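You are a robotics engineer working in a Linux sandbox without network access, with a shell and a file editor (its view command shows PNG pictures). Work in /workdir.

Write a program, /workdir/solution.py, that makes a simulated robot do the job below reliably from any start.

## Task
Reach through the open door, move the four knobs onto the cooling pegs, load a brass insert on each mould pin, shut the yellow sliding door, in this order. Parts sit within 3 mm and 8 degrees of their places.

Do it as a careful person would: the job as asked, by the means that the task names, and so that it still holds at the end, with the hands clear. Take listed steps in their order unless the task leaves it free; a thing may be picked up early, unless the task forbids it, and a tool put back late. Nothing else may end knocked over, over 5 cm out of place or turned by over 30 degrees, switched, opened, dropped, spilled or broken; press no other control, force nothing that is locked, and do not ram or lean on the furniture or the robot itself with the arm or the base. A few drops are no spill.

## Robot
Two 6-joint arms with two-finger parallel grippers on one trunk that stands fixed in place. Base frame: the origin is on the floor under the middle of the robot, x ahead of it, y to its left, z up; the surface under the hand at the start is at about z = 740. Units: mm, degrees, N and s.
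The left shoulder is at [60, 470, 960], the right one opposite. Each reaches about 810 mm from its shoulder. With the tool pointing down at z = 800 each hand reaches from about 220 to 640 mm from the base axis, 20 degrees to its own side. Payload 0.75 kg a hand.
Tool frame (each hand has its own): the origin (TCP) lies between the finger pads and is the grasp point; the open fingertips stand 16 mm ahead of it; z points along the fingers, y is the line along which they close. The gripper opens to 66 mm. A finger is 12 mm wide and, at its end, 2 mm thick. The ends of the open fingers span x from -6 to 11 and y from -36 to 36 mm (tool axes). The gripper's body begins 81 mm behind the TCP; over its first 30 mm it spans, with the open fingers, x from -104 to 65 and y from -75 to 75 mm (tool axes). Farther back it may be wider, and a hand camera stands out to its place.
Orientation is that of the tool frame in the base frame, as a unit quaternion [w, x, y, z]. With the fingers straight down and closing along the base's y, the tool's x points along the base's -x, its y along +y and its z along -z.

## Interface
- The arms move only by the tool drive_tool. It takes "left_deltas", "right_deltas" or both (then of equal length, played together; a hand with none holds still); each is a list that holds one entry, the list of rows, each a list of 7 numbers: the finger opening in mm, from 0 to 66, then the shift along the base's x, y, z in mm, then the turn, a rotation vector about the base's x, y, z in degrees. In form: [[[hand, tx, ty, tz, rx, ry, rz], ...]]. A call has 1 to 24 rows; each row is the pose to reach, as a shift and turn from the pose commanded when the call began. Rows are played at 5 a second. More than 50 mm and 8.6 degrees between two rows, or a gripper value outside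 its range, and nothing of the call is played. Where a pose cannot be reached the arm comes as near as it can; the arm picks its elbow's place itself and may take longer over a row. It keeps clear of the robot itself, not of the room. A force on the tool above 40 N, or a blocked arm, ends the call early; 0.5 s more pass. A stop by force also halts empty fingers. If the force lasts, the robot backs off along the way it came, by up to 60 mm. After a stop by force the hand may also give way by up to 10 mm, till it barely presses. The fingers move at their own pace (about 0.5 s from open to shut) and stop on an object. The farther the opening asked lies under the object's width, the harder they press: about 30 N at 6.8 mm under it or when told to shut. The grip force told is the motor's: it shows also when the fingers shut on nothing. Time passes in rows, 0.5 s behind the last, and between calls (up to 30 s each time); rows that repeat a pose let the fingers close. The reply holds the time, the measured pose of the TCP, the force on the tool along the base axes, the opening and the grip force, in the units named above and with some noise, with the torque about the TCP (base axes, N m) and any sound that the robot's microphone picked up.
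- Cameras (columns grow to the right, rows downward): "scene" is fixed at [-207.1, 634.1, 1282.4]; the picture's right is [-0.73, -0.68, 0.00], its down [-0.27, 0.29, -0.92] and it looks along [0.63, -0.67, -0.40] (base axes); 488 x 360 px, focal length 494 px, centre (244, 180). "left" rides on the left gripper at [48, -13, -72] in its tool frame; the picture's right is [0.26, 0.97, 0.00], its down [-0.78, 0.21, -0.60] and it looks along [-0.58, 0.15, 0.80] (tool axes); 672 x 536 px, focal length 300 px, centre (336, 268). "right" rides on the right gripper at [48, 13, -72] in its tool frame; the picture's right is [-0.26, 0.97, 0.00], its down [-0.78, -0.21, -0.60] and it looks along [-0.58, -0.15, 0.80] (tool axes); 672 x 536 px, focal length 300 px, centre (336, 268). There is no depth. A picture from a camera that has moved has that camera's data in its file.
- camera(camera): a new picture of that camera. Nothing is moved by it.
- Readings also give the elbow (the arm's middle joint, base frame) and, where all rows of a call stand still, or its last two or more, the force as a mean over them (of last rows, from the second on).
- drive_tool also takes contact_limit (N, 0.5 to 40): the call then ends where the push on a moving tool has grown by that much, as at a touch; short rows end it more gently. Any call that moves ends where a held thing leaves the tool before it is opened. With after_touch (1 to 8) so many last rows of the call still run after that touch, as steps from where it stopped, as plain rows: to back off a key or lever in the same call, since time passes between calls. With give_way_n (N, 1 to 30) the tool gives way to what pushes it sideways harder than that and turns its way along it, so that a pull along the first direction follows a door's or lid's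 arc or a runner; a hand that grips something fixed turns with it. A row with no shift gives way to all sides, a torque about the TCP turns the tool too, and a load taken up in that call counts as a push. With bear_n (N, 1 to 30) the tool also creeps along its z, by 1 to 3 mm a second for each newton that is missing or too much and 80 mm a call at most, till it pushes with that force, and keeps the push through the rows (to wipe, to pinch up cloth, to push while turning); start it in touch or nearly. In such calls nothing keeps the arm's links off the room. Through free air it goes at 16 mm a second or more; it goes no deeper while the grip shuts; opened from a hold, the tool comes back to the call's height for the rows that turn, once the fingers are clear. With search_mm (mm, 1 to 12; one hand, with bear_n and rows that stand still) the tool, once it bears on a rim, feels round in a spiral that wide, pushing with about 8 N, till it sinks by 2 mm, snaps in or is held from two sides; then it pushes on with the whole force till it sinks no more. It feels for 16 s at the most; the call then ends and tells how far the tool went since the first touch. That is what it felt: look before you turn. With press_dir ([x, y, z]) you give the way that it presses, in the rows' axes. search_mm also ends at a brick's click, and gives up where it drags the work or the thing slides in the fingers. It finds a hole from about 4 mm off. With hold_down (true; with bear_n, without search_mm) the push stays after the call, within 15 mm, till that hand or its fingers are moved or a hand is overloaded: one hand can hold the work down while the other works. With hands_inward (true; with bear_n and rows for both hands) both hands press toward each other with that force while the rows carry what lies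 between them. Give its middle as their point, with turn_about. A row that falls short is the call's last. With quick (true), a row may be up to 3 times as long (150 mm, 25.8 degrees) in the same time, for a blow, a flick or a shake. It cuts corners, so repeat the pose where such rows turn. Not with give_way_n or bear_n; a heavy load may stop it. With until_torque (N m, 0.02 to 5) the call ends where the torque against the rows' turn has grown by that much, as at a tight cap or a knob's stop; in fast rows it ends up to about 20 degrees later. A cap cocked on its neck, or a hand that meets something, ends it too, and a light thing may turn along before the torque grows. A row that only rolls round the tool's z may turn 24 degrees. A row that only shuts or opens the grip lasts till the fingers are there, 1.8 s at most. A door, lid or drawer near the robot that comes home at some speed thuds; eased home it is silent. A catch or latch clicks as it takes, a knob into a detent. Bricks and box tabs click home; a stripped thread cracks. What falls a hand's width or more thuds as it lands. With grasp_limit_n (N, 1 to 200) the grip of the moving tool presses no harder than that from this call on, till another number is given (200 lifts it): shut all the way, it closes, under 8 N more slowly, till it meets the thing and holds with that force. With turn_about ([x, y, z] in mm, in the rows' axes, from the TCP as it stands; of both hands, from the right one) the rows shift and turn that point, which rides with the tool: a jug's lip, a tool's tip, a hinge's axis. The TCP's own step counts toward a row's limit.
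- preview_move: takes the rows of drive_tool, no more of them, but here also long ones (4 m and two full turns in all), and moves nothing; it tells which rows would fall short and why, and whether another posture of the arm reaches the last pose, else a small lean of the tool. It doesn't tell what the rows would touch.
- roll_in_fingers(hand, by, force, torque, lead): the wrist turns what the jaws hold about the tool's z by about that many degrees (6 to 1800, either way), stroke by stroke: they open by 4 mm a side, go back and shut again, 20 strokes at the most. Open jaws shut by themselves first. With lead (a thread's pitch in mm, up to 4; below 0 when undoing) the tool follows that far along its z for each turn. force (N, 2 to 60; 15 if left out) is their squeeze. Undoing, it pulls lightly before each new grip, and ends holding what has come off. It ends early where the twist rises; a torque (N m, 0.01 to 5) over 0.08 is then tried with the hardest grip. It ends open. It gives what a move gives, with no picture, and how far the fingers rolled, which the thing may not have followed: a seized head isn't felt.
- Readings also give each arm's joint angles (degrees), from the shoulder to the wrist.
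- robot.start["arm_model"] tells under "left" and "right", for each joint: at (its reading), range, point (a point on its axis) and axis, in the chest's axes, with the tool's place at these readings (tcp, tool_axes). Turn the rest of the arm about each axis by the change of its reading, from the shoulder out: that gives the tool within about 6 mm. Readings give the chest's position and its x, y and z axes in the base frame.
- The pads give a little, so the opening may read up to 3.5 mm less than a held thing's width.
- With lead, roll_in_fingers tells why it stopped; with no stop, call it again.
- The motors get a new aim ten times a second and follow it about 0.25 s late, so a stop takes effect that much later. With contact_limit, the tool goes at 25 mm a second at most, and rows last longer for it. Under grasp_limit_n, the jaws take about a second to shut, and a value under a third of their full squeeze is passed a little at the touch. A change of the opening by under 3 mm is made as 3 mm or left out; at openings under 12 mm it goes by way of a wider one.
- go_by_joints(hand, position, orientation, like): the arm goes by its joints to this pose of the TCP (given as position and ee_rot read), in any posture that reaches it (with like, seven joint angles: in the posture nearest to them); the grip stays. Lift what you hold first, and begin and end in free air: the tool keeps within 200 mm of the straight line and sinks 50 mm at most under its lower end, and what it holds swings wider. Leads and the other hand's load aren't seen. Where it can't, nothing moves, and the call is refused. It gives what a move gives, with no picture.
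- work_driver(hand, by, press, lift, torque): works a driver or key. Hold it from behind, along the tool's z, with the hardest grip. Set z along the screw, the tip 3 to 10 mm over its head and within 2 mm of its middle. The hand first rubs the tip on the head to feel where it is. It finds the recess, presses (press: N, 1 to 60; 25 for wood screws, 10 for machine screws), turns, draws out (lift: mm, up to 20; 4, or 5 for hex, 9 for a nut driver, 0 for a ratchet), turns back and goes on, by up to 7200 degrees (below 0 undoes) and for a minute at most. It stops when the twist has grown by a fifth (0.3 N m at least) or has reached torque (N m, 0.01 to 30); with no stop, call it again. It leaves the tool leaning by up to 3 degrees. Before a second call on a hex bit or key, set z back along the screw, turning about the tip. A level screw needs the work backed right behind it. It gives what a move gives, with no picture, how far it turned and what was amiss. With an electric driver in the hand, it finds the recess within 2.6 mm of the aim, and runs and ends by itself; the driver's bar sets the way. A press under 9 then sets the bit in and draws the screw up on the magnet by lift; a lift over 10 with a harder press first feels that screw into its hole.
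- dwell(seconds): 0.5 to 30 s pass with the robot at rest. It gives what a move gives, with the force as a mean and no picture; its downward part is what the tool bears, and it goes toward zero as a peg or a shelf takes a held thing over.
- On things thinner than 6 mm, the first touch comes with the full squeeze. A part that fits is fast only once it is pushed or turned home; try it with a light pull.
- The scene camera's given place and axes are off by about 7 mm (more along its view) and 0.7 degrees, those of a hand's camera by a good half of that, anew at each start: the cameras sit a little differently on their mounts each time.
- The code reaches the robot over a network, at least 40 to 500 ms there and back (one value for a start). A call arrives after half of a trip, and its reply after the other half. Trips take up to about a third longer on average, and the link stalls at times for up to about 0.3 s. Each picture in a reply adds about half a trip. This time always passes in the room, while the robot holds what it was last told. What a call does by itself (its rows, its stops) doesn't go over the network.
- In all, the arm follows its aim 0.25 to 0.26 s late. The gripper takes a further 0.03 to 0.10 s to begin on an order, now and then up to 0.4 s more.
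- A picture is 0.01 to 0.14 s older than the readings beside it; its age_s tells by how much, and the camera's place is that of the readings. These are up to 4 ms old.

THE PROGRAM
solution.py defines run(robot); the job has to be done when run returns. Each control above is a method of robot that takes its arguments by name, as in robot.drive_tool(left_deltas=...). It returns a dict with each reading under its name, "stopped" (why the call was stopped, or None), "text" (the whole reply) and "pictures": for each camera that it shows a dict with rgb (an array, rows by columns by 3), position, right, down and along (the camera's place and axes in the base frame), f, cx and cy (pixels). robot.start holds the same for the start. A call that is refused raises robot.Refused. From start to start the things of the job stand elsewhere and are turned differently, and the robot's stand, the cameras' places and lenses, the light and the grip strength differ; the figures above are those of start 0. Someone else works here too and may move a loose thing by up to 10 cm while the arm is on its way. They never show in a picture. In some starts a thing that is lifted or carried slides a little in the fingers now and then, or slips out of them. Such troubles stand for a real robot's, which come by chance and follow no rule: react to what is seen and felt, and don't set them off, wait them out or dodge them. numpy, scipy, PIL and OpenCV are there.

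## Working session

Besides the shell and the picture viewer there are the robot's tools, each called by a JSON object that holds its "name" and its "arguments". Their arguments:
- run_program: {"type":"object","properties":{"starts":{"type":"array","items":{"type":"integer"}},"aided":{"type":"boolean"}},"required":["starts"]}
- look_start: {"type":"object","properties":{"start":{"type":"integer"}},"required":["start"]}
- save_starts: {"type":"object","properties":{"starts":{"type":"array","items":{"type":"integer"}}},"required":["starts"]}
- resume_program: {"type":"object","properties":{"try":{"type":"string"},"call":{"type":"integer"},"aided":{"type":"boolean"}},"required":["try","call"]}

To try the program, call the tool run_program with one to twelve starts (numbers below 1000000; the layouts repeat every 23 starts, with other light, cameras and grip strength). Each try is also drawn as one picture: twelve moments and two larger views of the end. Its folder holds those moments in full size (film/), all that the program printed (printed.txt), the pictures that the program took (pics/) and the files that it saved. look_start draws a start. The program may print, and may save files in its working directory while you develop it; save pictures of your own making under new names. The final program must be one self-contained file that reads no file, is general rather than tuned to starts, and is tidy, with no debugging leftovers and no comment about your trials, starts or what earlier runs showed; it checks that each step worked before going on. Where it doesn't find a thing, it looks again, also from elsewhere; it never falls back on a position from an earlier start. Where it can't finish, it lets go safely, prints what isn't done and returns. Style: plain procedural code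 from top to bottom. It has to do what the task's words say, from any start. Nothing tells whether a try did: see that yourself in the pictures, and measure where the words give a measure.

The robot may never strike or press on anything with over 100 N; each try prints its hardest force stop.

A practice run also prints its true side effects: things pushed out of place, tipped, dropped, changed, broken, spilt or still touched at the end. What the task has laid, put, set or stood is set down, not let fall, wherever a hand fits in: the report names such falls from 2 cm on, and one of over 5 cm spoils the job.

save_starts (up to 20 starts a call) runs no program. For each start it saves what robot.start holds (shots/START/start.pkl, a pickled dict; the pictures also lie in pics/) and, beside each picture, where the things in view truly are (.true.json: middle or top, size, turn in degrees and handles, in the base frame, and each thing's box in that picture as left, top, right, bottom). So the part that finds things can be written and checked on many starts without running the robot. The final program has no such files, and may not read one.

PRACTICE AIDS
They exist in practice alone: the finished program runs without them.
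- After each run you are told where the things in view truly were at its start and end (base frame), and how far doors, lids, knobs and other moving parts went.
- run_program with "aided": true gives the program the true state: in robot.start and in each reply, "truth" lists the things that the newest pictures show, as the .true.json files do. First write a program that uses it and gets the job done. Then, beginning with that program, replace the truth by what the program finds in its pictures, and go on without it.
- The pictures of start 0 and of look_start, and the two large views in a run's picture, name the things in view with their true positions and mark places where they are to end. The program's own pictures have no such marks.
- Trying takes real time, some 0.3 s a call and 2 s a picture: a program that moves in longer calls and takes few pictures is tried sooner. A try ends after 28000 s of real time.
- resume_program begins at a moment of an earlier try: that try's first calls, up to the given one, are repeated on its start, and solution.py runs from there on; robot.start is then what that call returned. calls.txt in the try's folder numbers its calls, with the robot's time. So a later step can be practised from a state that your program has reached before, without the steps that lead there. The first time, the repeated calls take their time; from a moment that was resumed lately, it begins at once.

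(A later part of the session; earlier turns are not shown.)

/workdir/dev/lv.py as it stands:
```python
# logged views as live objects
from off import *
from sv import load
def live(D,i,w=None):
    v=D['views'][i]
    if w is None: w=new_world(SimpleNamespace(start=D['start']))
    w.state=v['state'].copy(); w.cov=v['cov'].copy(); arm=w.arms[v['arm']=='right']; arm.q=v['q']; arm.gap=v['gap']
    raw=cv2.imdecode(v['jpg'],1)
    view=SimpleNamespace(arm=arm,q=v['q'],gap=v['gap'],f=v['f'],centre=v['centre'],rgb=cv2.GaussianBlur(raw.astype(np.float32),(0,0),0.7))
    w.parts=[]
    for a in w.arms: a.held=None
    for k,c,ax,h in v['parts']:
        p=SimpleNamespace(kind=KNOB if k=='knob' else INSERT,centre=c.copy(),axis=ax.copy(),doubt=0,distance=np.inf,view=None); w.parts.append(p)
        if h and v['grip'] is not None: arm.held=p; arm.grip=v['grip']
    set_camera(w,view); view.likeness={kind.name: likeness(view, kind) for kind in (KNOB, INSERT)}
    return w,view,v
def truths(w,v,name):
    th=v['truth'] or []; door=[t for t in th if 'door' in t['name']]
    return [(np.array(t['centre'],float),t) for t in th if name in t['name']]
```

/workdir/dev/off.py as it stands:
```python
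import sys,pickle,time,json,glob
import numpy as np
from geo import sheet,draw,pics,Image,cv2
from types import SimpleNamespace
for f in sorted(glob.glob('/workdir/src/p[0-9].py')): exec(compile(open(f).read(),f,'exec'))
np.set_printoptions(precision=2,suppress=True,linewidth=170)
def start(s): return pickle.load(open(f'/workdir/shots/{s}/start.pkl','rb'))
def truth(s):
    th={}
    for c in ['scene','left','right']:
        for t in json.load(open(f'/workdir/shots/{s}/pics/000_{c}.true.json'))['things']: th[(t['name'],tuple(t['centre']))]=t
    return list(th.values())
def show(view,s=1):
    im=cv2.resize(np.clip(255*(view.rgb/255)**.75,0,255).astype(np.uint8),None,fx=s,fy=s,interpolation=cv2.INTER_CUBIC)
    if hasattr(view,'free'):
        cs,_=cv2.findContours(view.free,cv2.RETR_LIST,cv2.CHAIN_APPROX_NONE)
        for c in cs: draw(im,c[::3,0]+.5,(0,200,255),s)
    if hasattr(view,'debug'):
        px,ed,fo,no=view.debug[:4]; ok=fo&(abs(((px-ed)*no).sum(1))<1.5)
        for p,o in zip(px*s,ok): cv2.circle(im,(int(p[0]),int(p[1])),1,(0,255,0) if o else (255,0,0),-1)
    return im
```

```bash
cd /workdir; cat src/p2.py; cat dev/dbg.py; cat dev/t47.py; cat dev/ed.py
```

```text
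# ---------------------------------------------------------------------------------------------
# Finding the knobs and inserts
# ---------------------------------------------------------------------------------------------
def grid(xs, ys):
    return np.stack(np.meshgrid(xs, ys), axis=-1).reshape(-1, 2)


def resting_height(kind, axis):
    """How far above the floor the middle of a part lies."""
    return max(r * np.hypot(axis[0], axis[1]) - h * axis[2] for r, h in kind.rings)


def postures(kind):
    """The axes with which a part can rest: standing, lying, leaning on a pin and on its head."""
    (foot, low), (top, high) = kind.rings[:2]
    lying = unit(np.array([high - low, 0.0, top - foot]))
    if kind.reversible:
        return [UP, *(about(2, np.arange(0, 180, 22.5)) @ lying)]
    turns = about(2, np.arange(0, 360, 30))
    return [UP, *(turns @ lying), *(turns @ about(1, LEANING) @ UP), -UP]


def likeness(view, kind):
    """For each pixel from 0 to 1, how much its surroundings have the colour of such a part."""
    red, green, blue = np.log(view.rgb + 10).transpose(2, 0, 1)
    if kind is INSERT:
        alike = (green - blue > 0.33) & (green - blue < 1.4) & (red - green > 0.04)
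    else:
        alike = (np.abs(red - blue) < 0.25) & (green > np.log(45))
    return cv2.blur(alike.astype(np.float32), (7, 7))


def part_outlines(camera, kind, centre, axis):
    """A part's outline and, if it shows, an insert's bore, each as colour, points and normals."""
    corners = np.concatenate([circle(centre + h * axis, axis, r) for r, h in kind.rings])
    outlines = [(kind.colour, *round_outline(camera, corners, 60))]
    facing = unit(camera.position - centre) @ axis
    if kind is INSERT and abs(facing) > 0.25:
        bore = circle(centre + np.sign(facing) * BORE_END * axis, axis, BORE_RADIUS)
        outlines.append((-REDDISH, *round_outline(camera, bore, 24)))
    return outlines


def well_placed(view, points):
    """Which points the camera sees from near enough and from well above."""
    sight = points - view.camera.position
    distance = np.linalg.norm(sight, axis=-1)
    return (distance < 480) & (sight @ view.camera.axes[:, 2] > 35) & (-sight[..., 2] > 0.4 * distance)


def resting_on(world, kind, spots, axis):
    """The middles of parts that rest on these spots with this axis."""
    return np.column_stack([spots[:, :2], floor_under(world, spots) + resting_height(kind, axis)])


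def rough_scores(view, kind, centres, axis):
    """How well the picture shows a part with this axis at each of these places."""
    camera = view.camera
    scores = np.full(len(centres), -1.0)
    near = sample(view.likeness[kind.name], project(camera, centres)) > 0.15
    near |= ~in_picture(view, centres)
    if near.any():
        sight = centres[near] - camera.position
        first = unit(np.cross(sight, camera.axes[:, 0]))
        turn = np.linspace(0, 2 * np.pi, 20, endpoint=False)[:, None, None]
        outward = np.cos(turn) * first + np.sin(turn) * unit(np.cross(sight, first))
        radial = unit(outward - (outward @ axis)[..., None] * axis)
        rims = np.array([h * axis + r * radial for r, h in kind.rings])
        farthest = np.argmax(np.sum(rims * outward, axis=-1), axis=0)
        points = centres[near] + np.take_along_axis(rims, farthest[None, ..., None], 0)[0]
        normals = unit(project(camera, points + outward) - project(camera, points))
        match, shown = outline_match(view, points, normals, kind.colour, 2.5)
        scores[near] = np.sum(match * shown, axis=0) / np.maximum(shown.sum(0), 14)
    return scores


def fluting(view, centre, axis):
    """From -1 to 1, how well the brightness round the wall of a knob repeats from flute to flute."""
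    wall = np.array([circle(centre + h * axis, axis, 19.7 - 0.13 * h, 8 * FLUTES) for h in (-10, -6, -2, 2, 5)])
    facing = np.sum(unit(wall[2] - centre + 4.6 * axis) * unit(view.camera.position - wall[2]), axis=1)
    shade = np.log(sample(view.rgb, project(view.camera, wall)) @ BRIGHT + 10).mean(0)
    ripple = np.clip(shade - np.mean([np.roll(shade, k) for k in range(-4, 4)], axis=0), -0.15, 0.15)
    ripple *= np.clip(facing / 0.3, 0, 1) * in_picture(view, wall).all(0)
    return ripple @ np.roll(ripple, 8) / (ripple @ ripple + 0.01)


def fit_part(view, obstacles, kind, centre, axis, spread, reaches):
    """Fit a part to a view, from a guess with the covariance of its shift and turn. The score
    tells how well it fits and shown how much of it is in sight, both from 0 to 1."""
    camera = view.camera
    per_mm = view.f / np.linalg.norm(centre - camera.position)
    estimate, cov = np.zeros(6), spread
    for reach in reaches:
        turn = rotation(estimate[3:])
        outlines = part_outlines(camera, kind, centre + estimate[:3], turn @ axis)
        points, normals = (np.concatenate([o[k] for o in outlines]) for k in (1, 2))
        reach = max(2.0, reach * per_mm)
        edges, found = (np.concatenate(column) for column in zip(
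            *(find_edges(view, project(camera, p), n, colour, reach) for colour, p, n in outlines)))
        shown = in_picture(view, points) & in_sight(view.camera.position, obstacles, points)
        offsets = (points - centre - estimate[:3]) @ turn

        def misses(x):
            pixels = project(camera, centre + x[:3] + offsets @ rotation(x[3:]).T)
            return np.sum((pixels - edges) * normals, axis=1)[found & shown] / 2.0

        estimate, cov = fit_step(misses, estimate, np.zeros(6), spread, reach / 4)
    match = np.concatenate([outline_match(view, p, n, colour, 2.0)[0] for colour, p, n in outlines])
    close = np.zeros(len(points))
    close[found & shown] = np.exp(-(2.0 * misses(estimate) / (0.7 + 0.4 * per_mm)) ** 2)
    merit = np.where(match > 0, match * (0.3 + 0.7 * close), match) * shown
    centre, axis = centre + estimate[:3], rotation(estimate[3:]) @ axis
    inside = centre + 0.55 * (points[:60] - centre)[shown[:60]]
    alike = sample(view.likeness[kind.name], project(camera, inside)).sum() / max(len(inside), 1)
    score = merit[:60].sum() / max(shown[:60].sum(), 30)
    score += fluting(view, centre, axis) if kind is KNOB else merit[60:].sum() / 48
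    return SimpleNamespace(kind=kind, centre=centre, axis=axis, cov=cov, shown=shown[:60].mean(),
                           score=score * min(1.0, alike / 0.4), distance=view.f / per_mm, doubt=0,
                           debug=(project(camera, points), edges, found & shown, normals))


def resting_spread(axis):
    """The covariance of a guess at a part that rests on a level surface or leans on something."""
    if 0.5 < axis[2] < 0.98:
        return np.diag(np.square([3.0, 3.0, 1.5, 7.0, 7.0, 7.0]))
    return np.diag(np.square([3.0, 3.0, 0.3, 0.5, 0.5, 0.5 if abs(axis[2]) > 0.9 else 12.0]))


def best_fit(world, view, obstacles, kind, near, axes):
    """The place near a spot, and the posture among these, that fit the view best."""
    steps = np.linspace(-1, 1, 9) * (3 + kind.radius / 3)
    spots = near[:2] + grid(steps, steps)
    guesses = []
    for axis in axes:
        centres = resting_on(world, kind, spots, axis)
        scores = rough_scores(view, kind, centres, axis)
        guesses.append((scores.max(), centres[np.argmax(scores)], axis))
    guesses[1:] = sorted(guesses[1:], key=lambda guess: -guess[0])[:2]
    fits = [fit_part(view, obstacles, kind, centre, axis, resting_spread(axis), (2.5, 1.5, 1.0))
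            for _, centre, axis in guesses]
    return max(fits, key=lambda fit: fit.score * min(1.0, fit.shown + 0.25) + 0.1 * fit.axis[2])


def parts_of(world, kind):
    return [part for part in world.parts if part.kind is kind]


def forget(world, part):
    """A part is no longer where it was; it has to be searched for, beginning there."""
    world.parts = [other for other in world.parts if other is not part]
    world.lost_at, world.searched = part.centre, False


def in_the_way(world, view, without=(), keep_free=False):
    """The obstacles that may hide something from a view, with what its own hand holds."""
    held = view.arm.held
    extra = [part_cone(held, 1.5)] if held and not among(held, without) else []
    return solids(world, without, extra, keep_free)


def check_part(world, view, part):
    """Measure a known part anew if the view shows it well; doubt it if it isn't there."""
    distance = np.linalg.norm(part.centre - view.camera.position)
    points = part_outlines(view.camera, part.kind, part.centre, part.axis)[0][1]
    if not well_placed(view, part.centre) or in_picture(view, points).mean() < 0.5:
        return
    obstacles = in_the_way(world, view, (part, "pins"))
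    shown = np.mean(in_picture(view, points) & in_sight(view.camera.position, obstacles, points))
    if shown < (0.5 if distance < 150 else 0.7):
        return
    fit = best_fit(world, view, obstacles, part.kind, part.centre, [part.axis])
    if fit.score < part.kind.sure and (part.kind is INSERT or world.knob_lost):
        fit = best_fit(world, view, obstacles, part.kind, part.centre, postures(part.kind))
    LOG.append(("check", view, part.centre, fit))
    if fit.score > part.kind.likely:
        moved = np.linalg.norm(fit.centre - part.centre) > 5 and fit.score > part.kind.sure
        if moved or distance < max(150, 1.2 * part.distance):
            vars(part).update(vars(fit), view=view)
        part.doubt = 0
    elif shown > 0.75:
        part.doubt += 1


def find_parts(world, view, kind, spots, axes):
    """Add the parts of a kind that the view shows on these spots and that aren't known yet."""
    spots = placed(world.state, "machine", np.pad(spots, ((0, 0), (0, 1))))[:, :2]
    centres = np.column_stack([spots, floor_under(world, spots) + kind.half])
    hopeful = well_placed(view, centres) & in_picture(view, centres)
    hopeful &= sample(view.likeness[kind.name], project(view.camera, centres)) > 0.15
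    obstacles, centres = in_the_way(world, view, ("pins",)), centres[hopeful]
    centres = centres[distance_to(obstacles, centres + UP * kind.radius) > 0.6 * kind.radius]
    scores = np.max([rough_scores(view, kind, resting_on(world, kind, centres, axis), axis)
                     for axis in axes], axis=0)
    centres, scores = centres[scores > 0.4], scores[scores > 0.4]
    scores *= in_sight(view.camera.position, obstacles, centres + UP * kind.half)
    for _ in range(14):
        if not scores.any():
            break
        guess = centres[np.argmax(scores)]
        fit = best_fit(world, view, in_the_way(world, view, ("pins",)), kind, guess, axes)
        LOG.append(("find", view, guess, fit))
        apart = all(np.linalg.norm(fit.centre - part.centre) > 0.85 * (kind.radius + part.kind.radius)
                    for part in world.parts)
        real = apart and fit.shown > 0.7 and fit.score > kind.sure
        if real:
            fit.view = view
            world.parts.append(fit)
        scores[np.linalg.norm(centres - guess, axis=1) < kind.radius * (1.7 if real else 0.8)] = 0


def measure_held(world, view):
    """Measure how the held part sits between the fingers; it may have slid, most likely down."""
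    arm, part = view.arm, view.arm.held
    position, axes = view.camera.tool
    centre, axis = position + axes @ arm.grip[0], axes @ arm.grip[1]
    whole = SimpleNamespace(**{**vars(view), "free": np.ones_like(view.free)})
    obstacles = in_the_way(world, view, (part, "pins"))
    frame = np.column_stack([unit(np.cross(axes[:, 1], UP)), axes[:, 1], UP])

    def unlikeliness(centres, tilted):
        return (np.linalg.norm((centres - centre) @ frame / [30, 10, 150], axis=-1)
                + angle_between(tilted, axis) / 150)

    def fit_from(centre, axis, spread):
        spread = block_diag(frame, frame) * spread
        return fit_part(whole, obstacles, part.kind, centre, axis, spread @ spread.T, (1.5, 1.0, 0.7))

    centres = centre + grid(np.arange(-9, 9.1, 1.0), np.arange(-18, 9.1, 0.75)) @ frame[:, ::2].T
    guesses = []
    for tilted in rotation(np.outer(range(-45, 46, 9), axes[:, 1])) @ axis:
        scores = rough_scores(whole, part.kind, centres, tilted) - unlikeliness(centres, tilted)
        guesses.append((scores.max(), centres[np.argmax(scores)], tilted))
    fits = [fit_from(centre, axis, (0.6, 0.7, 1.0, 1.0, 2.0, 1.0))]
    fits += [fit_from(*guess[1:], (1.0, 0.7, 2.0, 1.0, 4.0, 1.0))
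             for guess in sorted(guesses, key=lambda guess: -guess[0])[:3]]
    fit = max(fits, key=lambda fit: fit.score - unlikeliness(fit.centre, fit.axis))
    LOG.append(("held", view, centre, fit))
    vars(part).update(vars(fit), view=view)
    arm.grip = (fit.centre - position) @ axes, fit.axis @ axes


def locate(world, view):
    """Fit the equipment to a view, allowing for greater errors of the arm if need be. True if it
    fits; a view that doesn't changes nothing."""
    state, cov = world.state, world.cov
    for doubt in (0.0, 1.0):
        joints = np.arange(view.arm.index, view.arm.index + 6)
        world.cov[joints, joints] += doubt * np.square([0.3, 0.4, 0.4, 1.0, 1.0, 1.0])
        view.support = measure_place(world, view)
        fitting, shown = np.sum(list(view.support.values()), axis=0)
        if fitting >= 0.45 * shown:
            return True
        world.state, world.cov = state, cov
    return False


def study(world, view):
    """Take from a view all that it tells about the equipment and the parts."""
    origin, axes = frame_pose(world.state, "machine")
    if not locate(world, view):
        raise Setback("the picture does not match the machine")
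    for part in world.parts:
        part.centre = placed(world.state, "machine", (part.centre - origin) @ axes)
    view.likeness = {kind.name: likeness(view, kind) for kind in (KNOB, INSERT)}
    if view.arm.held:
        measure_held(world, view)
    for part in sorted(world.parts, key=lambda p: np.linalg.norm(p.centre - view.camera.position)):
        if not among(part, [arm.held for arm in world.arms]):
            check_part(world, view, part)
    for part in world.parts:
        if part.doubt >= 2:
            forget(world, part)
    if len(parts_of(world, KNOB)) < 4:
        spots = np.vstack([grid(range(-60, 61, 3), range(-81, 82, 3)), np.array(PINS["cooling"])[:, :2]])
        find_parts(world, view, KNOB, spots, [UP])
    if len(parts_of(world, KNOB)) < 4 and world.knob_lost:
        find_parts(world, view, KNOB, grid(range(-320, 200, 4), range(-500, 600, 4)), postures(KNOB))
    find_parts(world, view, INSERT, grid(range(-320, 200, 3), range(-500, 600, 3)), postures(INSERT))


import pickle, time, traceback
DBG = dict(views=[], steps=[], notes=[], t0=time.time(), calls=0, truth=None)
np.set_printoptions(precision=1, suppress=True, linewidth=170)
import builtins
OUT = []
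def print(*a):
    OUT.append(' '.join(str(x) for x in a))
    if not OUT[-1].startswith('[') or 'stopped' in OUT[-1]: builtins.print((f"[{DBG['calls']}] " * (OUT[-1][0] != '[') + OUT[-1])[:1500 if 'Trace' in OUT[-1] else 130])
def NOTE(*a):
    print(f"[{DBG['calls']}]", *[round(float(x), 1) if isinstance(x, (float, np.floating)) else x for x in a])
def TRACE(world, arm, before, reply):
    DBG['steps'].append((DBG['calls'], arm.name, before, arm.q.copy(), arm.command.copy(), arm.gap, arm.force, reply['stopped'], reply['time_s']))
    extra = [l for l in reply['text'].split('\n') if not l.startswith(('left', 'right', 'time_s', 'chest', 'stops so far', 'head pan')) or 'stopped' in l]
    if extra: print(f"[{DBG['calls']}]   ", ' | '.join(extra)[:300])
def TRUE(world, part):
    th = DBG['truth'] or []
    door = [t for t in th if 'door' in t['name']]
    th = [t for t in th if part.kind.name in t['name']]
    if not th or not door: return ()
    if 'off' not in DBG: DBG['off'] = np.array(door[0]['centre'][:2]) + [81, -383.4]
    c = part.centre + np.append(DBG['off'] - world.state[24:26], 0)
    t = min(th, key=lambda t: np.linalg.norm(t['centre'] - c))
    return 'ERR', c - t['centre'], 'tilt', round(angle_between(part.axis, UP)), t.get('tilt')
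def SEEN(world, view):
    fits = [(w, f.kind.name, g, f.centre, f.axis, f.score, f.shown, f.debug) for w, v, g, f in [l for l in LOG if l[0] != 'wide']]; LOG.clear()
    DBG['views'].append(dict(call=DBG['calls'], arm=view.arm.name, q=view.q, gap=view.gap, f=view.f, centre=view.centre, jpg=cv2.imencode('.png', view.raw)[1],
        state=world.state.copy(), cov=world.cov.copy(), debug=view.debug[:4], support=view.support, mounts=[a.mount for a in world.arms], fits=fits, truth=DBG['truth'],
        parts=[(p.kind.name, p.centre.copy(), p.axis.copy(), among(p, [a.held for a in world.arms])) for p in world.parts], grip=view.arm.grip if view.arm.held else None))
    h = [f for f in fits if f[0] == 'held']
    print(f"[{DBG['calls']}] view {len(DBG['views'])-1} {view.arm.name}", ' '.join(f'{a}/{b}' for a, b in view.support.values()), 'K%d I%d' % (len(parts_of(world, KNOB)), len(parts_of(world, INSERT))),
          *(('held', view.arm.grip[0], np.round(np.degrees(np.arctan2(view.arm.grip[1][0], -view.arm.grip[1][2])), 1), np.round(np.degrees(view.arm.grip[1][1]), 1), 'score %.2f shown %.2f' % h[-1][5:7], *TRUE(world, view.arm.held)) if h and view.arm.held else ()))
def SNAP(world):
    import copy
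    parts = [dict({k: v for k, v in vars(p).items() if k not in ('view', 'debug')}, kind=p.kind.name) for p in world.parts]
    arms = [dict(vars(a), held=next((i for i, p in enumerate(world.parts) if p is a.held), None)) for a in world.arms]
    rest = {k: v for k, v in vars(world).items() if k not in ('robot', 'arms', 'parts', 'turn_of')}
    DBG.setdefault('snaps', {})[DBG['calls']] = copy.deepcopy((parts, arms, rest, world.turn_of.name))
def UNSNAP(snap, robot):
    kinds = dict(knob=KNOB, insert=INSERT)
    parts = [SimpleNamespace(**dict(p, kind=kinds[p['kind']], view=None)) for p in snap[0]]
    arms = [SimpleNamespace(**dict(a, held=None if a['held'] is None else parts[a['held']])) for a in snap[1]]
    return SimpleNamespace(robot=robot, parts=parts, arms=arms, turn_of=kinds[snap[3]], **snap[2])
_new_view, _run = new_view, run
def new_view(arm, picture):
    v = _new_view(arm, picture); v.raw = np.asarray(picture['rgb'])[..., :3].astype(np.uint8); return v
class Counting:
    def __init__(s, r): s.r = r; s.start = r.start; s.Refused = r.Refused
    def __getattr__(s, n):
        def f(**k):
            r = getattr(s.r, n)(**k); DBG['calls'] += 1
            if n == 'camera': DBG['truth'] = r.get('truth')
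            return r
        return f
def run(robot):
    DBG['start'] = robot.start
    try:
        if RESUME:
            global new_world, find_machine, move_parts
            old = pickle.load(open(RESUME[0], 'rb')); DBG['calls'] = RESUME[1]; DBG['start'] = old['start']
            w = UNSNAP(old['snaps'][RESUME[1]], Counting(robot)); first = w.turn_of
            new_world = lambda r: w; find_machine = lambda w: None; _mp = move_parts
            move_parts = lambda w, kind: None if (kind is KNOB and first is INSERT) or RESUME[2:] else _mp(w, kind)
        _run(Counting(robot))
    except Exception: print(traceback.format_exc())
    print('real', round(time.time() - DBG['t0']), 'cpu', round(time.process_time()))
    open('log.txt', 'w').write('\n'.join(OUT) + '\n')
    pickle.dump(DBG, open('dbg.pkl', 'wb'))
from lv import *
D=load(sys.argv[1]); a,b=int(sys.argv[2]),int(sys.argv[3])
for v in D['views']:
    if a-8<=v['call']<=b+150: print(v['call'],[t['centre'] for t in v['truth'] if 'door' in t['name']],v['state'][24:26],(395+v['state'][37]).round(1),end='; ')
print()
for c,name,before,q,cmd,gap,force,stop,t in D['steps']:
    if a<=c<=b:
        i=max(i for i,v in enumerate(D['views']) if v['call']<=c); w,view,v=live(D,i); arm=w.arms[name=='right']; arm.q=q; arm.command=cmd; arm.gap=gap
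        p,ax=tool_pose(w,arm); C,R=hand_spheres(arm,gap); P=p+C@ax.T; d=distance_to(solids(w,w.parts),P)-R; k=d.argmin()
        print(c,in_machine(w,p+ax@GRIP_POINT).round(1),'strain',strain(arm).round(1),'F',force,'room %.1f'%d[k],C[k],in_machine(w,P[k]).round(0),gap,'STOP' if stop else '')
def sub(f, a, b, n=1):
    f='/workdir/src/'+f; p=open(f).read(); assert p.count(a)==n, (f, a, p.count(a)); open(f,'w').write(p.replace(a,b))
```

```bash
cd /workdir/dev; grep -n "" ../runs/020_start5/log.txt | sed -n '150,330p' | cut -c1-190
```

```text
150:[237] lower [  2.2  -3.9 -12.3] 0 [-0.3  1.6 -3.6] [ 2.  -3.   4.8]
151:[238] lower [  0.   -1.4 -12.3] 1 [-1.3  1.7 -1.7] [-5.7  7.7  4.1]
152:[239] lower [ -1.   -0.1 -11.2] 0 [-2.3  1.8 -2.3] [-0.1  0.2  4.8]
153:[240] lower [-2.1  0.5 -8.3] 0 [-3.4  1.4 -2.6] [-0.3  0.7  3. ]
154:[241] lower [-1.9  0.3 -4.5] 0 [-3.3  1.3 -2.1] [ 1.5 -0.6  4.4]
155:[242] lower [-2.3  0.7 -2.1] 0 [-3.7  2.  -3.1] [ 0.6 -0.2  3. ]
156:[243] lower [-2.   0.6  1.2] 0 [-2.   0.7 -1.4] [-2.6  3.8  2.7]
157:[245] view 59 left 91/146 116/137 0/0 0/0 0/0 K4 I3 held [ 3.4  0.9 13.8] -39.2 0.5 score 1.06 shown 1.00 ERR [ 1.2 -0.5 -1.2] tilt 1 2
158:[245] down [-1.8  1.   0.2] [-1.7  2.8  1. ]
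159:[248] view 60 left 90/131 197/222 0/0 0/0 0/0 K4 I3
160:[248] job 11.3 right insert [361.3 -13.1 747.8] [ 1. -0.  0.] ('mould', (-42.2, -43.6, 835.0)) [ 0.3 -0.  -1. ]
161:[255] view 61 right 15/15 0/0 0/0 22/27 0/0 K4 I3
162:[255] grip 34.0 [-1.2  0.   1.5]
163:[259] at grip [-0.2  0.2 -0.6]
164:[260] view 62 right 4/4 0/0 0/0 23/27 0/0 K4 I3
165:[262] gap 14.0 [ 3.9 -2.9 13.6]
166:[264] view 63 right 19/20 0/0 2/2 26/26 0/0 K4 I3 held [ 3.5 -0.6 14. ] -80.7 -0.0 score 0.96 shown 1.00 ERR [ 0.4 -0.6 -0.5] tilt 95 90
167:[264] put ('mould', (-42.2, -43.6, 835.0)) 0.0 [ 1.  -0.2 -0.2]
168:[268] view 64 right 93/128 86/127 0/0 0/0 0/0 K4 I3 held [ 2.9 -1.  14.4] -76.0 -0.1 score 0.79 shown 1.00 ERR [ 0.6 -0.   0.9] tilt 5 174
169:[270] view 65 right 91/115 86/184 0/0 0/0 0/0 K4 I3 held [ 2.9 -1.  14.5] -75.7 -0.2 score 0.78 shown 1.00 ERR [ 1.2 -0.9  0.6] tilt 1 179
170:[270] lower [ -0.    0.1 -27.6] 0 [0.6 0.6 2.1] [ 1.2  1.  -3.7]
171:[271] lower [  0.8   2.1 -19.2] 0 [1.2 2.  2. ] [-1.9 -4.5  2.3]
172:[272] lower [ -0.6  -0.1 -18. ] 0 [-0.1  0.7  0.3] [-2.4 -4.6  2.1]
173:[273] lower [  0.1   0.1 -15.2] 0 [0.1 0.5 0.3] [-0.7 -2.8  2.7]
174:[274] lower [ -0.2  -0.7 -14.9] 1 [ 0.2  0.5 -1.5] [-1.1 -2.5  4.3]
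175:[275] lower [ -0.5  -0.9 -14.9] 2 [0.1 0.3 0.1] [-1.9 -4.   6.2]
176:[277]    the right tool went since the first touch: [0.3, -3.3, -13.8] | stopped in row 3 (right hand): it sank and bears again, or is held from two sides; the commanded pose is now the 
177:[277] felt [-1.9  1.5 -1.3] [ 0.5 -0.9  2.4]
178:[277] lower [-1.9  1.5 -1.3] 0 [0. 0. 0.] [ 0.5 -0.9  2.4]
179:[278] lower [-2.2  1.1 -1.2] 1 [-0.2 -0.4 -1.9] [-3.8 -3.9  7.2]
180:[280] view 66 right 34/35 15/30 0/0 0/0 0/0 K4 I3 held [ 2.8 -1.  14.5] -75.7 -0.2 score 0.78 shown 0.65 ERR [ 1.2 -0.8  1. ] tilt 2 178
181:[280] down [-2.2  0.2 -1. ] [-0.8 -1.   0.4]
182:[283] view 67 right 95/127 83/152 0/0 0/0 0/0 K4 I3
183:[287] view 68 right 250/319 232/249 0/0 0/0 58/59 K4 I3
184:[287] door right [ 0.5  0.4 -0.8] 362.6 392.6
185:[290] view 69 right 22/87 26/30 0/0 0/0 115/148 K4 I3
186:[295] handle gap 15.6
187:[296] slide 100.0 97.7 298.3 [ 6.9 11.   0.3] 15.6
188:[298] slide 100.0 102.9 195.5 [ 7.3  9.4 -1.4] 15.6
189:[300] slide 100.0 101.2 94.3 [10.5  7.6 -6.3] 15.6
190:[302] slide 60.9 61.1 33.2 [13.3  8.  -8.9] 15.6
191:[308] view 70 right 176/243 0/0 21/22 0/0 91/91 K4 I3
192:[308] door seen {'machine': (176, 243), 'mould': (0, 0), 'cooling': (21, 22), 'rack': (0, 0), 'door': (91, 91)} 28.9
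193:[312] view 71 left 137/172 1/1 0/0 5/8 9/24 K4 I4
194:[312] job 40.0 left insert [466.9 111.9 749. ] [0. 0. 1.] ('machine', (-170, 10.0, 740.0)) [-0.3 -0.8 -0.6]
195:[314] view 72 left 50/85 0/1 7/13 52/112 8/14 K4 I4
196:[314] grip 25.0 [ 0.   0.  10.2]
197:[327]    stopped in row 3 (left hand): the force on the tool passed its limit at 40 N (the readings are from after the stop); the commanded pose is now the measured one
198:Setback: the left arm was stopped: stopped in row 3 (left hand): the force on the tool passed its limit at 40 N (the readings are from after the stop); the commanded pose is now the meas
199:[330] job 34.8 left insert [467.  113.9 749. ] [-0. -0.  1.] ('machine', (-170, 10.0, 740.0)) [-0.4 -0.6 -0.7]
200:[333] view 73 left 41/84 0/0 0/0 55/108 9/14 K4 I4
201:[333] grip 25.0 [ 1.2 -0.  10.2]
202:[342] at grip [ -2.9  -2.9 -25.6]
203:Setback: the fingers do not get round the part.
204:[344] job 34.9 left insert [467.3 113.4 749. ] [-0. -0.  1.] ('machine', (-205, 10.0, 740.0)) [-0.4 -0.6 -0.7]
205:[346] view 74 left 45/81 0/0 0/0 49/102 7/13 K4 I4
206:[346] grip 25.0 [ 1.2 -0.  10.2]
207:[351] at grip [ -2.7  -2.7 -16.3]
208:Setback: the fingers do not get round the part.
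209:[353] job 35.4 left insert [467.3 113.6 749. ] [-0. -0.  1.] ('machine', (-170, 10.0, 740.0)) [-0.4 -0.6 -0.7]
210:[355] view 75 left 43/81 0/0 0/0 44/100 4/12 K4 I4
211:[355] grip 25.0 [ 1.2 -0.  10.2]
212:[360]    stopped in row 2 (left hand): the force on the tool passed its limit at 40 N (the readings are from after the stop); the commanded pose is now the measured one
213:Setback: the left arm was stopped: stopped in row 2 (left hand): the force on the tool passed its limit at 40 N (the readings are from after the stop); the commanded pose is now the meas
214:[362] job 35.1 left insert [467.4 113.6 749. ] [-0. -0.  1.] ('machine', (-205, 10.0, 740.0)) [-0.4 -0.6 -0.7]
215:[364] view 76 left 52/82 0/0 0/0 50/105 2/14 K4 I4
216:[364] grip 25.0 [ 1.2 -0.  10.2]
217:[372] at grip [ -2.6  -3.2 -28.2]
218:Setback: the fingers do not get round the part.
219:[374] job 35.3 left insert [467.5 113.6 749. ] [-0. -0.  1.] ('machine', (-170, 10.0, 740.0)) [-0.4 -0.6 -0.7]
220:[376] view 77 left 42/89 0/0 0/0 55/109 2/16 K4 I4
221:[376] grip 25.0 [ 1.2 -0.  10.2]
222:[380] at grip [ -5.2  -3.2 -34.3]
223:Setback: the fingers do not get round the part.
224:[382] job 35.1 left insert [467.4 113.7 749. ] [-0. -0.  1.] ('machine', (-205, 10.0, 740.0)) [-0.4 -0.6 -0.7]
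225:[384] view 78 left 51/86 0/0 0/0 57/109 4/16 K4 I4
226:[384] grip 25.0 [ 1.2 -0.  10.2]
227:[392]    stopped in row 3 (left hand): the arm was blocked (hand on something outside); the commanded pose is now the measured one
228:Setback: the left arm was stopped: stopped in row 3 (left hand): the arm was blocked (hand on something outside); the commanded pose is now the measured one.
229:[394] job 35.6 left insert [467.6 113.7 749. ] [-0. -0.  1.] ('machine', (-205, 10.0, 740.0)) [-0.4 -0.6 -0.7]
230:[396] view 79 left 56/86 0/0 0/0 45/107 3/14 K4 I4
231:[396] grip 25.0 [ 1.2 -0.  10.2]
232:[401] at grip [ -4.2  -3.2 -29.9]
233:Setback: the fingers do not get round the part.
234:[403] job 34.9 left insert [467.8 113.7 749.1] [-0. -0.  1.] ('machine', (-205, 10.0, 740.0)) [-0.4 -0.6 -0.7]
235:[405] view 80 left 45/88 0/0 0/0 46/107 5/16 K4 I4
236:[405] grip 25.0 [ 1.2 -0.  10.2]
237:[406] at grip [ -6.4  -2.8 -35.7]
238:Setback: the fingers do not get round the part.
239:[408] job 35.6 left insert [467.6 113.8 749. ] [-0. -0.  1.] ('machine', (-205, 10.0, 740.0)) [-0.4 -0.6 -0.7]
240:[410] view 81 left 45/89 0/0 0/0 49/123 3/17 K4 I4
241:Setback: the picture does not match the machine.
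242:[412] job 35.5 left insert [467.6 113.8 749. ] [-0. -0.  1.] ('machine', (-205, 10.0, 740.0)) [-0.4 -0.6 -0.7]
243:[414] view 82 left 56/85 0/0 0/0 49/126 6/17 K4 I4
244:[414] grip 25.0 [ 1.2 -0.  10.2]
245:[420]    stopped in row 4 (left hand): the arm was blocked (hand on something outside); the commanded pose is now the measured one
246:Setback: the left arm was stopped: stopped in row 4 (left hand): the arm was blocked (hand on something outside); the commanded pose is now the measured one.
247:[422] job 36.0 left insert [467.9 113.7 749.1] [-0. -0.  1.] ('machine', (-205, 10.0, 740.0)) [-0.4 -0.6 -0.7]
248:[424] view 83 left 56/91 0/0 0/0 40/108 7/15 K4 I4
249:[424] grip 25.0 [ 1.2 -0.  10.2]
250:[428] at grip [ -5.3  -3.8 -22.5]
251:Setback: the fingers do not get round the part.
252:[430] job 35.3 left insert [467.9 113.7 749.1] [-0. -0.  1.] ('machine', (-205, 10.0, 740.0)) [-0.2 -0.7 -0.7]
253:[432] view 84 left 66/96 0/0 0/0 46/118 2/12 K4 I4
254:[432] grip 25.0 [ 0.6 -0.  10.2]
255:[436] at grip [ -6.9  -4.7 -24.8]
256:Setback: the fingers do not get round the part.
257:[438] job 36.5 left insert [467.2 113.4 749. ] [-0. -0.  1.] ('machine', (-170, 10.0, 740.0)) [-0.4 -0.6 -0.7]
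258:[440] view 85 left 53/79 0/0 0/0 49/105 5/13 K4 I4
259:[440] grip 25.0 [ 1.2 -0.  10.2]
260:[445] at grip [ -3.1  -2.9 -25.4]
261:Setback: the fingers do not get round the part.
262:[446]    stopped in row 1 (left hand): the arm was blocked (hand on something outside); the commanded pose is now the measured one
263:[447] job 34.2 left insert [467.4 113.8 749.1] [-0. -0.  1.] ('machine', (-205, 10.0, 740.0)) [-0.4 -0.6 -0.7]
264:[449] view 86 left 56/88 0/0 0/0 47/107 5/14 K4 I4
265:[449] grip 25.0 [ 1.2 -0.  10.2]
266:[453] at grip [ -4.1  -2.9 -25. ]
267:Setback: the fingers do not get round the part.
268:Giving up: not all inserts are on their pins.
269:[456]    stopped in row 5 (left hand): the force on the tool passed its limit at 40 N (the readings are from after the stop); the commanded pose is now the measured one
270:Setback: the left arm was stopped: stopped in row 5 (left hand): the force on the tool passed its limit at 40 N (the readings are from after the stop); the commanded pose is now the meas
271:Not done: the inserts are not all on the mould pins; the door is not shut.
272:real 340 cpu 76
```

```bash
cd /workdir/dev; python3 t47.py 20:5 308 400 | cut -c1-200; cat t45.py t46.py lv.py
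```

```text
308 [] [ 523.1 -111.3] 28.9; 312 [] [ 523.1 -111.2] 28.8; 314 [] [ 523.1 -111.2] 28.3; 333 [] [ 523.1 -111.2] 28.6; 346 [] [ 523.1 -111.2] 29.0; 355 [] [ 523.1 -111.2] 29.4; 364 [] [ 523.  -111.2] 29.
309 [-314.1 -298.4  973.7] strain [-2.5 -2.3 -3.7] F [2.1 1.3 0.6] room 74.0 [ 55.  15. -80.] [-368. -303. 1064.] 65.8 
310 [-164.6  403.8  960.3] strain [ 2.  -1.2  0.4] F [-2.9  1.6 -0.3] room 96.7 [   0.    0. -198.] [-180.  434. 1166.] 65.8 
311 [-48.7 282.5 855.1] strain [ 1.5 -2.5  0.7] F [-3.9  3.   0.7] room 7.7 [ -82.    0. -112.] [-26. 248. 999.] 65.8 
313 [-57.1 222.8 794.8] strain [-0.1  0.5 -0.4] F [-4.7  2.9  1.9] room 0.8 [ -4.3 -18.1   4. ] [-74. 230. 805.] 24.7 
315 [-51.6 225.8 780. ] strain [-2.9 -2.5 -2.1] F [-4.6  4.8  4. ] room 5.3 [ 0.  13.5 16.5] [-41. 215. 780.] 24.7 
316 [-52.6 225.9 779.6] strain [-6.3 -3.6 -0.9] F [ 5.5 -0.5 -2.1] room 5.3 [ 0.  13.7 16.5] [-42. 215. 779.] 25.0 
317 [-56.6 226.3 777.1] strain [-5.6 -4.8  0.6] F [ 6.8 -1.7 -3.4] room 2.2 [ -1.7 -15.1  11. ] [-72. 228. 782.] 24.2 
318 [-56.6 225.8 774.3] strain [-0.9  0.1 -4.1] F [-2.2  3.6  5.8] room 2.0 [ -1.7 -15.3  11. ] [-72. 228. 779.] 24.7 
319 [-56.5 225.9 766.6] strain [-1.8 -0.8 -1.1] F [-3.8  5.1  5.1] room 2.1 [ -1.7 -15.3  11. ] [-72. 228. 771.] 24.7 
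320 [-56.4 225.9 762.2] strain [-2.2 -1.7 -2.8] F [-5.3  5.9  7.3] room 1.2 [  8.6 -13.5  16.5] [-70. 229. 755.] 24.7 
321 [-56.3 225.8 762.2] strain [-3.5 -2.3 -3.5] F [-8.1  8.6 12.2] room 1.2 [  8.6 -13.5  16.5] [-70. 229. 755.] 24.7 
322 [-56.3 225.8 762.1] strain [-3.5 -3.3 -4.3] F [-8.7 10.  14.3] room 1.2 [  8.6 -13.5  16.5] [-70. 229. 755.] 24.7 
323 [-56.1 225.7 761.9] strain [-4.4 -4.1 -6.6] F [-10.3  13.5  18.1] room 1.0 [  8.6 -13.5  16.5] [-70. 229. 755.] 24.7 
324 [-56.3 225.7 762.2] strain [-4.3 -5.1 -5.6] F [-10.9  15.2  21.8] room 1.3 [  8.6 -13.5  16.5] [-70. 229. 755.] 24.7 
325 [-56.  225.6 762. ] strain [-2.3 -6.9 -5.5] F [-15.7  17.6  25. ] room 1.3 [  8.6 -13.5  16.5] [-70. 229. 755.] 24.7 
326 [-56.  225.6 762. ] strain [-2.8 -7.8 -6.6] F [-18.2  20.5  25.6] room 1.3 [  8.6 -13.5  16.5] [-70. 229. 755.] 24.7 
327 [-56.3 226.  762.3] strain [0. 0. 0.] F [-0.5  0.8  1.1] room 1.6 [  8.6 -13.5  16.5] [-70. 229. 756.] 24.7 STOP
328 [-56.3 226.1 762.3] strain [0. 0. 0.] F [0.2 0.1 1.2] room 1.6 [  8.6 -13.5  16.5] [-70. 229. 756.] 24.7 
329 [-50.2 230.1 763. ] strain [-3.5 -4.  -0.1] F [-1.5  1.5  0.3] room 2.5 [  8.6 -18.4  16.5] [-68. 234. 756.] 38.5 
330 [-50.5 230.9 765.6] strain [-3.3 -4.6  7.1] F [ 6.6 -1.7 -6.2] room 3.5 [  0.  -20.2  16.5] [-72. 231. 766.] 38.0 
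331 [-50.  227.9 785.8] strain [-2.5 -3.5  1. ] F [ 2.3  0.2 -3.6] room 6.0 [ 0.  13.8 16.5] [-40. 216. 785.] 25.2 
332 [-51.8 228.7 795.1] strain [-2.4 -4.7  4.5] F [ 2.1  1.3 -5.3] room 6.3 [ 0.  13.8 16.5] [-43. 216. 794.] 25.2 
334 [-46.7 227.9 789.3] strain [ -6.8  -5.  -10.3] F [-6.2  8.4  8.2] room 5.7 [ 0.  13.5 16.5] [-38. 216. 788.] 24.7 
335 [-49.9 228.  786.1] strain [-8.5 -9.5  2.2] F [ 9.9  1.5 -1.1] room 5.7 [ 0.  13.8 16.5] [-41. 216. 785.] 25.2 
336 [-53.5 227.9 784.8] strain [-2.4 -2.3  1.8] F [ 5.3  3.2 -1.3] room 5.6 [ 0.  13.8 16.5] [-45. 216. 783.] 25.2 
337 [-53.3 227.6 784.7] strain [-2.5 -3.2  0.5] F [-4.3 10.9  8. ] room 5.4 [ 0.  13.5 16.5] [-45. 215. 783.] 24.7 
338 [-53.2 227.6 784.7] strain [-4.4 -6.   0.3] F [-5.1 12.9  8.9] room 5.4 [ 0.  13.4 16.5] [-45. 215. 783.] 24.4 
339 [-53.1 227.5 784.6] strain [-6.4 -8.7 -0.5] F [-5.4 14.8  9.1] room 5.4 [ 0.  13.3 16.5] [-45. 215. 783.] 24.2 
340 [-52.8 227.4 784.8] strain [ -9.2 -11.2  -0.9] F [-7.5 17.9 11.8] room 5.3 [ 0.  13.1 16.5] [-45. 215. 784.] 23.9 
341 [-52.6 227.3 784.8] strain [-10.5 -14.2   0.7] F [-2.8 17.2 14.4] room 5.3 [ 0.  12.9 16.5] [-45. 215. 784.] 23.4 
342 [-52.6 227.3 784.8] strain [-12.3 -17.    0.6] F [-6.6 18.1 14.3] room 5.3 [ 0.  12.9 16.5] [-45. 215. 784.] 23.4 
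343 [-52.7 227.7 784.6] strain [ 0.3 -0.  -0.1] F [1.3 6.6 6.9] room 5.5 [ 0.  13.3 16.5] [-44. 216. 783.] 24.2 
344 [-54.1 230.9 783.3] strain [ 1.2 -1.7  0.2] F [-0.8 11.9  7.5] room 5.4 [ 0.  19.6 16.5] [-41. 215. 782.] 36.7 
345 [-55.2 227.5 783.5] strain [ 1.4 -4.8 13.8] F [ 9.8  3.4 -4.8] room 4.2 [  0.  -13.4  16.5] [-70. 228. 782.] 24.4 
347 [-52.6 227.5 778.5] strain [-2.5 -5.1  0.1] F [-6.9 14.1 11.5] room 5.5 [ 0.  13.  16.5] [-44. 216. 777.] 23.7 
348 [-52.3 227.4 778.2] strain [-6.  -6.9 -0.7] F [ 0.2 12.7 11.3] room 5.5 [ 0.  12.9 16.5] [-44. 215. 777.] 23.4 
349 [-52.9 227.6 776.3] strain [-8.2 -9.6 -0. ] F [ 1.2 12.1 10. ] room 5.5 [ 0.  13.3 16.5] [-45. 216. 775.] 24.2 
350 [-52.8 227.3 775.6] strain [-10.4 -12.1   0. ] F [-3.4 15.5 11. ] room 5.5 [ 0.  12.9 16.5] [-45. 215. 774.] 23.4 
351 [-52.7 227.3 775.5] strain [-12.7 -14.3  -0.8] F [-5.7 17.8 13.7] room 5.5 [ 0.  12.9 16.5] [-45. 215. 774.] 23.4 
352 [-52.6 227.9 775. ] strain [ 0.  -0.2  0.1] F [3.9 6.3 4.9] room 6.0 [ 0.  13.3 16.5] [-44. 216. 774.] 24.2 
353 [-52.  231.1 773.3] strain [-0.8 -1.8  0.6] F [-3.5 11.8  6.6] room 6.1 [  0.  -17.7  16.5] [-71. 234. 772.] 37.2 
354 [-55.7 227.8 779.4] strain [-1.2 -3.5 17.4] F [14.7 -0.7 -9.7] room 3.9 [  0.  -13.3  16.5] [-70. 229. 778.] 24.2 
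356 [-54.6 227.7 778.8] strain [-0.3 -3.2 -1.7] F [-1.6 12.8  2.4] room 5.2 [ -1.7 -14.9  11. ] [-69. 232. 782.] 23.9 
357 [-54.2 227.5 778.7] strain [-1.5 -5.7 -3.8] F [-12.   19.8   8.9] room 5.6 [ 0.  12.8 16.5] [-46. 216. 777.] 23.1 
358 [-53.5 227.2 778.5] strain [-3.3 -8.  -9.6] F [-15.2  23.6  16.9] room 5.4 [ 0.  12.2 16.5] [-46. 215. 777.] 22.1 
359 [-52.7 227.3 777.9] strain [ -8.3  -9.2 -17.2] F [-16.8  27.9  21.8] room 5.6 [ 0.  12.  16.5] [-46. 216. 777.] 21.6 
360 [-53.6 228.7 777.8] strain [0. 0. 0.] F [ 3.3 -1.4 -0.7] room 6.0 [  0.  -13.5  16.5] [-68. 230. 776.] 24.7 STOP
361 [-52.3 228.3 777.7] strain [-0.5  0.1  0.2] F [ 1.7 -0.2  0.1] room 5.8 [ 0.  13.5 16.5] [-44. 216. 777.] 24.7 
362 [-49.1 232.5 777.6] strain [-2.9 -2.8  0.2] F [-0.2  1.2  0.1] room 6.6 [ 0.  20.4 16.5] [-35. 217. 776.] 38.5 
363 [-53.  228.  788.3] strain [-3.9 -6.3  8.6] F [ 8.7 -2.2 -6.9] room 6.0 [ 0.  13.4 16.5] [-44. 216. 787.] 24.4 
365 [-50.3 227.8 787.4] strain [-4.5 -5.  -9.1] F [-4.1  9.5  7.7] room 5.9 [ 0.  12.8 16.5] [-42. 216. 786.] 23.1 
366 [-50.4 227.9 786. ] strain [-8.5 -6.6  0. ] F [ 8.4  1.3 -6.9] room 5.8 [ 0.  13.5 16.5] [-42. 216. 785.] 24.7 
367 [-52.5 227.7 787.3] strain [-11.   -9.    0.1] F [ 8.2  1.6 -5.4] room 5.6 [ 0.  13.5 16.5] [-44. 216. 786.] 24.7 
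368 [-53.1 228.  787.5] strain [-4.1 -1.9 -0.9] F [-1.8  7.1 -0.8] room 5.9 [ 0.  13.5 16.5] [-44. 216. 786.] 24.7 
369 [-53.1 227.9 787.5] strain [-5.9 -4.8 -1.7] F [-1.6  7.7 -0.6] room 5.8 [ 0.  13.4 16.5] [-44. 216. 786.] 24.4 
370 [-52.9 227.7 787.4] strain [-8.  -7.2 -2.8] F [-3.9 11.2  0.9] room 5.7 [ 0.  13.3 16.5] [-44. 216. 786.] 24.2 
371 [-52.7 227.7 787.3] strain [-11.5  -9.3  -4.7] F [ 2.5 10.5  4.4] room 5.8 [ 0.  13.1 16.5] [-44. 216. 786.] 23.9 
372 [-52.7 227.7 787.4] strain [-13.6 -11.5  -6. ] F [-4.4 13.   3.2] room 5.7 [ 0.  13.1 16.5] [-44. 216. 786.] 23.9 
373 [-52.6 227.8 787.5] strain [ 0.1 -0.  -0. ] F [ 1.1  6.  -3.8] room 5.8 [ 0.  13.1 16.5] [-44. 216. 786.] 23.9 
374 [-49.2 230.6 787.7] strain [-1.1 -2.   0.6] F [ 6.   5.1 -2.9] room 5.8 [ 0.  19.  16.5] [-36. 216. 786.] 35.6 
375 [-50.7 227.7 794.8] strain [-5.  -5.5  3.5] F [-1.4  9.2 -8.4] room 5.8 [ 0.  13.4 16.5] [-42. 216. 793.] 24.4 
377 [-48.2 227.3 793. ] strain [ -4.6  -5.1 -13. ] F [-12.9  21.2  14.5] room 5.5 [ 0.  12.4 16.5] [-41. 216. 792.] 22.4 
378 [-49.4 227.6 793.5] strain [-6.7 -9.5 -0.5] F [ 7.1 10.5  5. ] room 5.7 [ 0.  13.  16.5] [-41. 216. 793.] 23.7 
379 [-49.7 227.7 793.7] strain [-11.4 -12.2  -1.2] F [9.  8.6 3.4] room 5.7 [ 0.  13.3 16.5] [-41. 216. 793.] 24.2 
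380 [-50.2 227.9 793.6] strain [-13.9 -15.8  -0.3] F [ 2.9 11.   3. ] room 5.8 [ 0.  13.5 16.5] [-41. 216. 792.] 24.7 
381 [-50.1 227.8 793.7] strain [0. 0. 0.] F [2.8 7.1 2. ] room 5.8 [ 0.  13.4 16.5] [-41. 216. 793.] 24.4 
382 [-48.2 230.3 793.4] strain [-1.7 -1.6 -0.4] F [3.2 8.1 3.3] room 5.7 [ 0.  19.1 16.5] [-34. 216. 792.] 35.9 
383 [-52.3 228.  795.8] strain [-4.6 -4.7  0.9] F [-0.2  8.7 -2.4] room 5.9 [ 0.  13.7 16.5] [-43. 216. 794.] 25.0 
385 [-47.8 227.8 782.5] strain [-4.1 -6.2 -3. ] F [0.1 7.2 6.6] room 5.8 [ 0.  13.1 16.5] [-39. 216. 781.] 23.9 
386 [-48.2 228.  782.1] strain [-10.   -9.   -3.5] F [10.1  8.7  4.3] room 5.8 [ 0.  13.5 16.5] [-39. 216. 781.] 24.7 
387 [-48.9 227.9 781.8] strain [-12.8 -12.7  -1.7] F [10.3  8.4  3.6] room 5.7 [ 0.  13.7 16.5] [-40. 216. 781.] 25.0 
388 [-51.6 227.8 780.6] strain [-3.3 -0.9 -1.1] F [12.5  9.4  4. ] room 5.6 [ 0.  13.7 16.5] [-43. 216. 779.] 25.0 
389 [-52.9 227.8 778.6] strain [-2.6 -1.1 -1.9] F [ 4.3 15.2 13.1] room 5.8 [ 0.  13.3 16.5] [-44. 216. 777.] 24.2 
390 [-52.5 227.6 778.4] strain [-2.7 -4.6 -2.1] F [-3.2 19.1 14.7] room 5.7 [ 0.  13.1 16.5] [-44. 216. 777.] 23.9 
391 [-52.3 227.4 778.5] strain [-2.9 -7.9 -2.2] F [-4.6 23.1 18.7] room 5.6 [ 0.  12.6 16.5] [-44. 216. 777.] 22.9 
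392 [-51.4 228.4 777.9] strain [0. 0. 0.] F [ 2.1 -1.  -0.3] room 6.1 [ 0.  13.7 16.5] [-43. 216. 777.] 25.0 STOP
393 [-51.4 228.4 777.8] strain [0. 0. 0.] F [ 5.1 -0.4  0. ] room 6.1 [ 0.  13.7 16.5] [-43. 216. 776.] 25.0 
394 [-46.9 232.6 777.9] strain [-3.1 -3.3  0.1] F [ 2.4  0.  -0.3] room 7.0 [ 0.  20.6 16.5] [-32. 217. 777.] 38.7 
395 [-51.7 231.1 789.3] strain [-6.8 -8.8  7.4] F [ 9.3 -1.8 -6. ] room 8.3 [  0.  -13.3  16.5] [-66. 232. 788.] 24.2 
397 [-50.1 227.9 789.6] strain [ -4.8  -3.7 -12.4] F [-3.4  9.6  7.1] room 5.9 [ 0.  13.  16.5] [-42. 216. 788.] 23.7 
398 [-50.3 228.2 788.7] strain [-3.8 -3.3  0.3] F [ 6.7  1.9 -4.5] room 6.0 [ 0.  13.5 16.5] [-42. 216. 787.] 24.7 
399 [-50.4 228.1 788.9] strain [-8.  -5.8  0.9] F [10.3  1.9 -5.8] room 6.1 [ 0.  13.3 16.5] [-42. 216. 788.] 24.2 
400 [-50.6 228.1 789.1] strain [-11.3  -8.5   0.8] F [ 6.7  3.7 -6.2] room 6.1 [ 0.  13.  16.5] [-42. 216. 788.] 23.7 
from lv import *
w=new_world(SimpleNamespace(start=start(5)))
for org,p in (((525,-110),(-57,223.4)),((475,-60),(-32,246.4)),((475,-60),(-50,222.4)),((475,-60),(-59,267.4)),((475,-10),(-3,223.4)),((475,-10),(-40,220.4))):
  for gap in (60,45,30):
    w.state[24:26]=org; w.state[37]=gap-395
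    part=SimpleNamespace(kind=INSERT,centre=placed(w.state,'machine',(*p,749)),axis=UP,doubt=0); w.parts=[part]
    out=[]
    for up,op in ((1.2,34),(1.2,26),(6,26),(8,26),(8,23)):
        arm=w.arms[0]; att=hand_attitude(YAWS[:,None],np.arange(-50,51,2.5)); pos=part.centre+up*UP-att@GRIP_POINT
        J=np.array([inverse(arm,pos+r*UP,att) for r in (0,18,46)]); good=reachable(J).all(0)
        room=np.full(good.shape,-99.); room[good]=np.min([clearance(arm,solids(w,[part]),j[good],op) for j in J],0)
        a,b=np.unravel_index(room.argmax(),room.shape); out.append(f'{room.max():5.1f} y{YAWS[a]:4.0f} l{b*2.5-50:5.1f} n{(room>1).sum():3d}')
    print(p,gap,' | '.join(out))
from lv import *
for org,p in (((525,-110),(-57,223.4)),((475,-60),(-32,246.4)),((475,-60),(-50,222.4)),((475,-60),(-59,267.4)),((475,-10),(-3,223.4)),((475,-10),(-40,220.4))):
  for gap in (38,30):
    w=new_world(SimpleNamespace(start=start(5))); w.turn_of=INSERT
    w.state[24:26]=org; w.state[37]=gap-395
    part=SimpleNamespace(kind=INSERT,centre=placed(w.state,'machine',(*p,749)),axis=UP,doubt=0); w.parts=[part]
    t=time.time()
    for w.setbacks in range(6):
        job=next_job(w,INSERT)
        if job[0]<np.inf: break
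    if job[0]==np.inf: print(p,gap,'NO JOB'); continue
    c,arm,part,att,top,tg=job; op,pt=roomy_grip(w,arm,part,att,top)
    room=clearance(arm,solids(w,[part]),inverse(arm,pt-att@GRIP_POINT+np.outer([0,18,38],UP),att),op)
    print(p,gap,'sb',w.setbacks,'cost %.1f'%c,arm.name,att[:,2],att[2,0].round(2),tg,op,pt-part.centre,room,inverse(arm,pt-att@GRIP_POINT,att).round(),'%.1fs'%(time.time()-t))
# logged views as live objects
from off import *
from sv import load
def live(D,i,w=None):
    v=D['views'][i]
    if w is None: w=new_world(SimpleNamespace(start=D['start']))
    w.state=v['state'].copy(); w.cov=v['cov'].copy(); arm=w.arms[v['arm']=='right']; arm.q=v['q']; arm.gap=v['gap']
    raw=cv2.imdecode(v['jpg'],1)
    view=SimpleNamespace(arm=arm,q=v['q'],gap=v['gap'],f=v['f'],centre=v['centre'],rgb=cv2.GaussianBlur(raw.astype(np.float32),(0,0),0.7))
    w.parts=[]
    for a in w.arms: a.held=None
    for k,c,ax,h in v['parts']:
        p=SimpleNamespace(kind=KNOB if k=='knob' else INSERT,centre=c.copy(),axis=ax.copy(),doubt=0,distance=np.inf,view=None); w.parts.append(p)
        if h and v['grip'] is not None: arm.held=p; arm.grip=v['grip']
    set_camera(w,view); view.likeness={kind.name: likeness(view, kind) for kind in (KNOB, INSERT)}
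    return w,view,v
def truths(w,v,name):
    th=v['truth'] or []; door=[t for t in th if 'door' in t['name']]
    return [(np.array(t['centre'],float),t) for t in th if name in t['name']]
```

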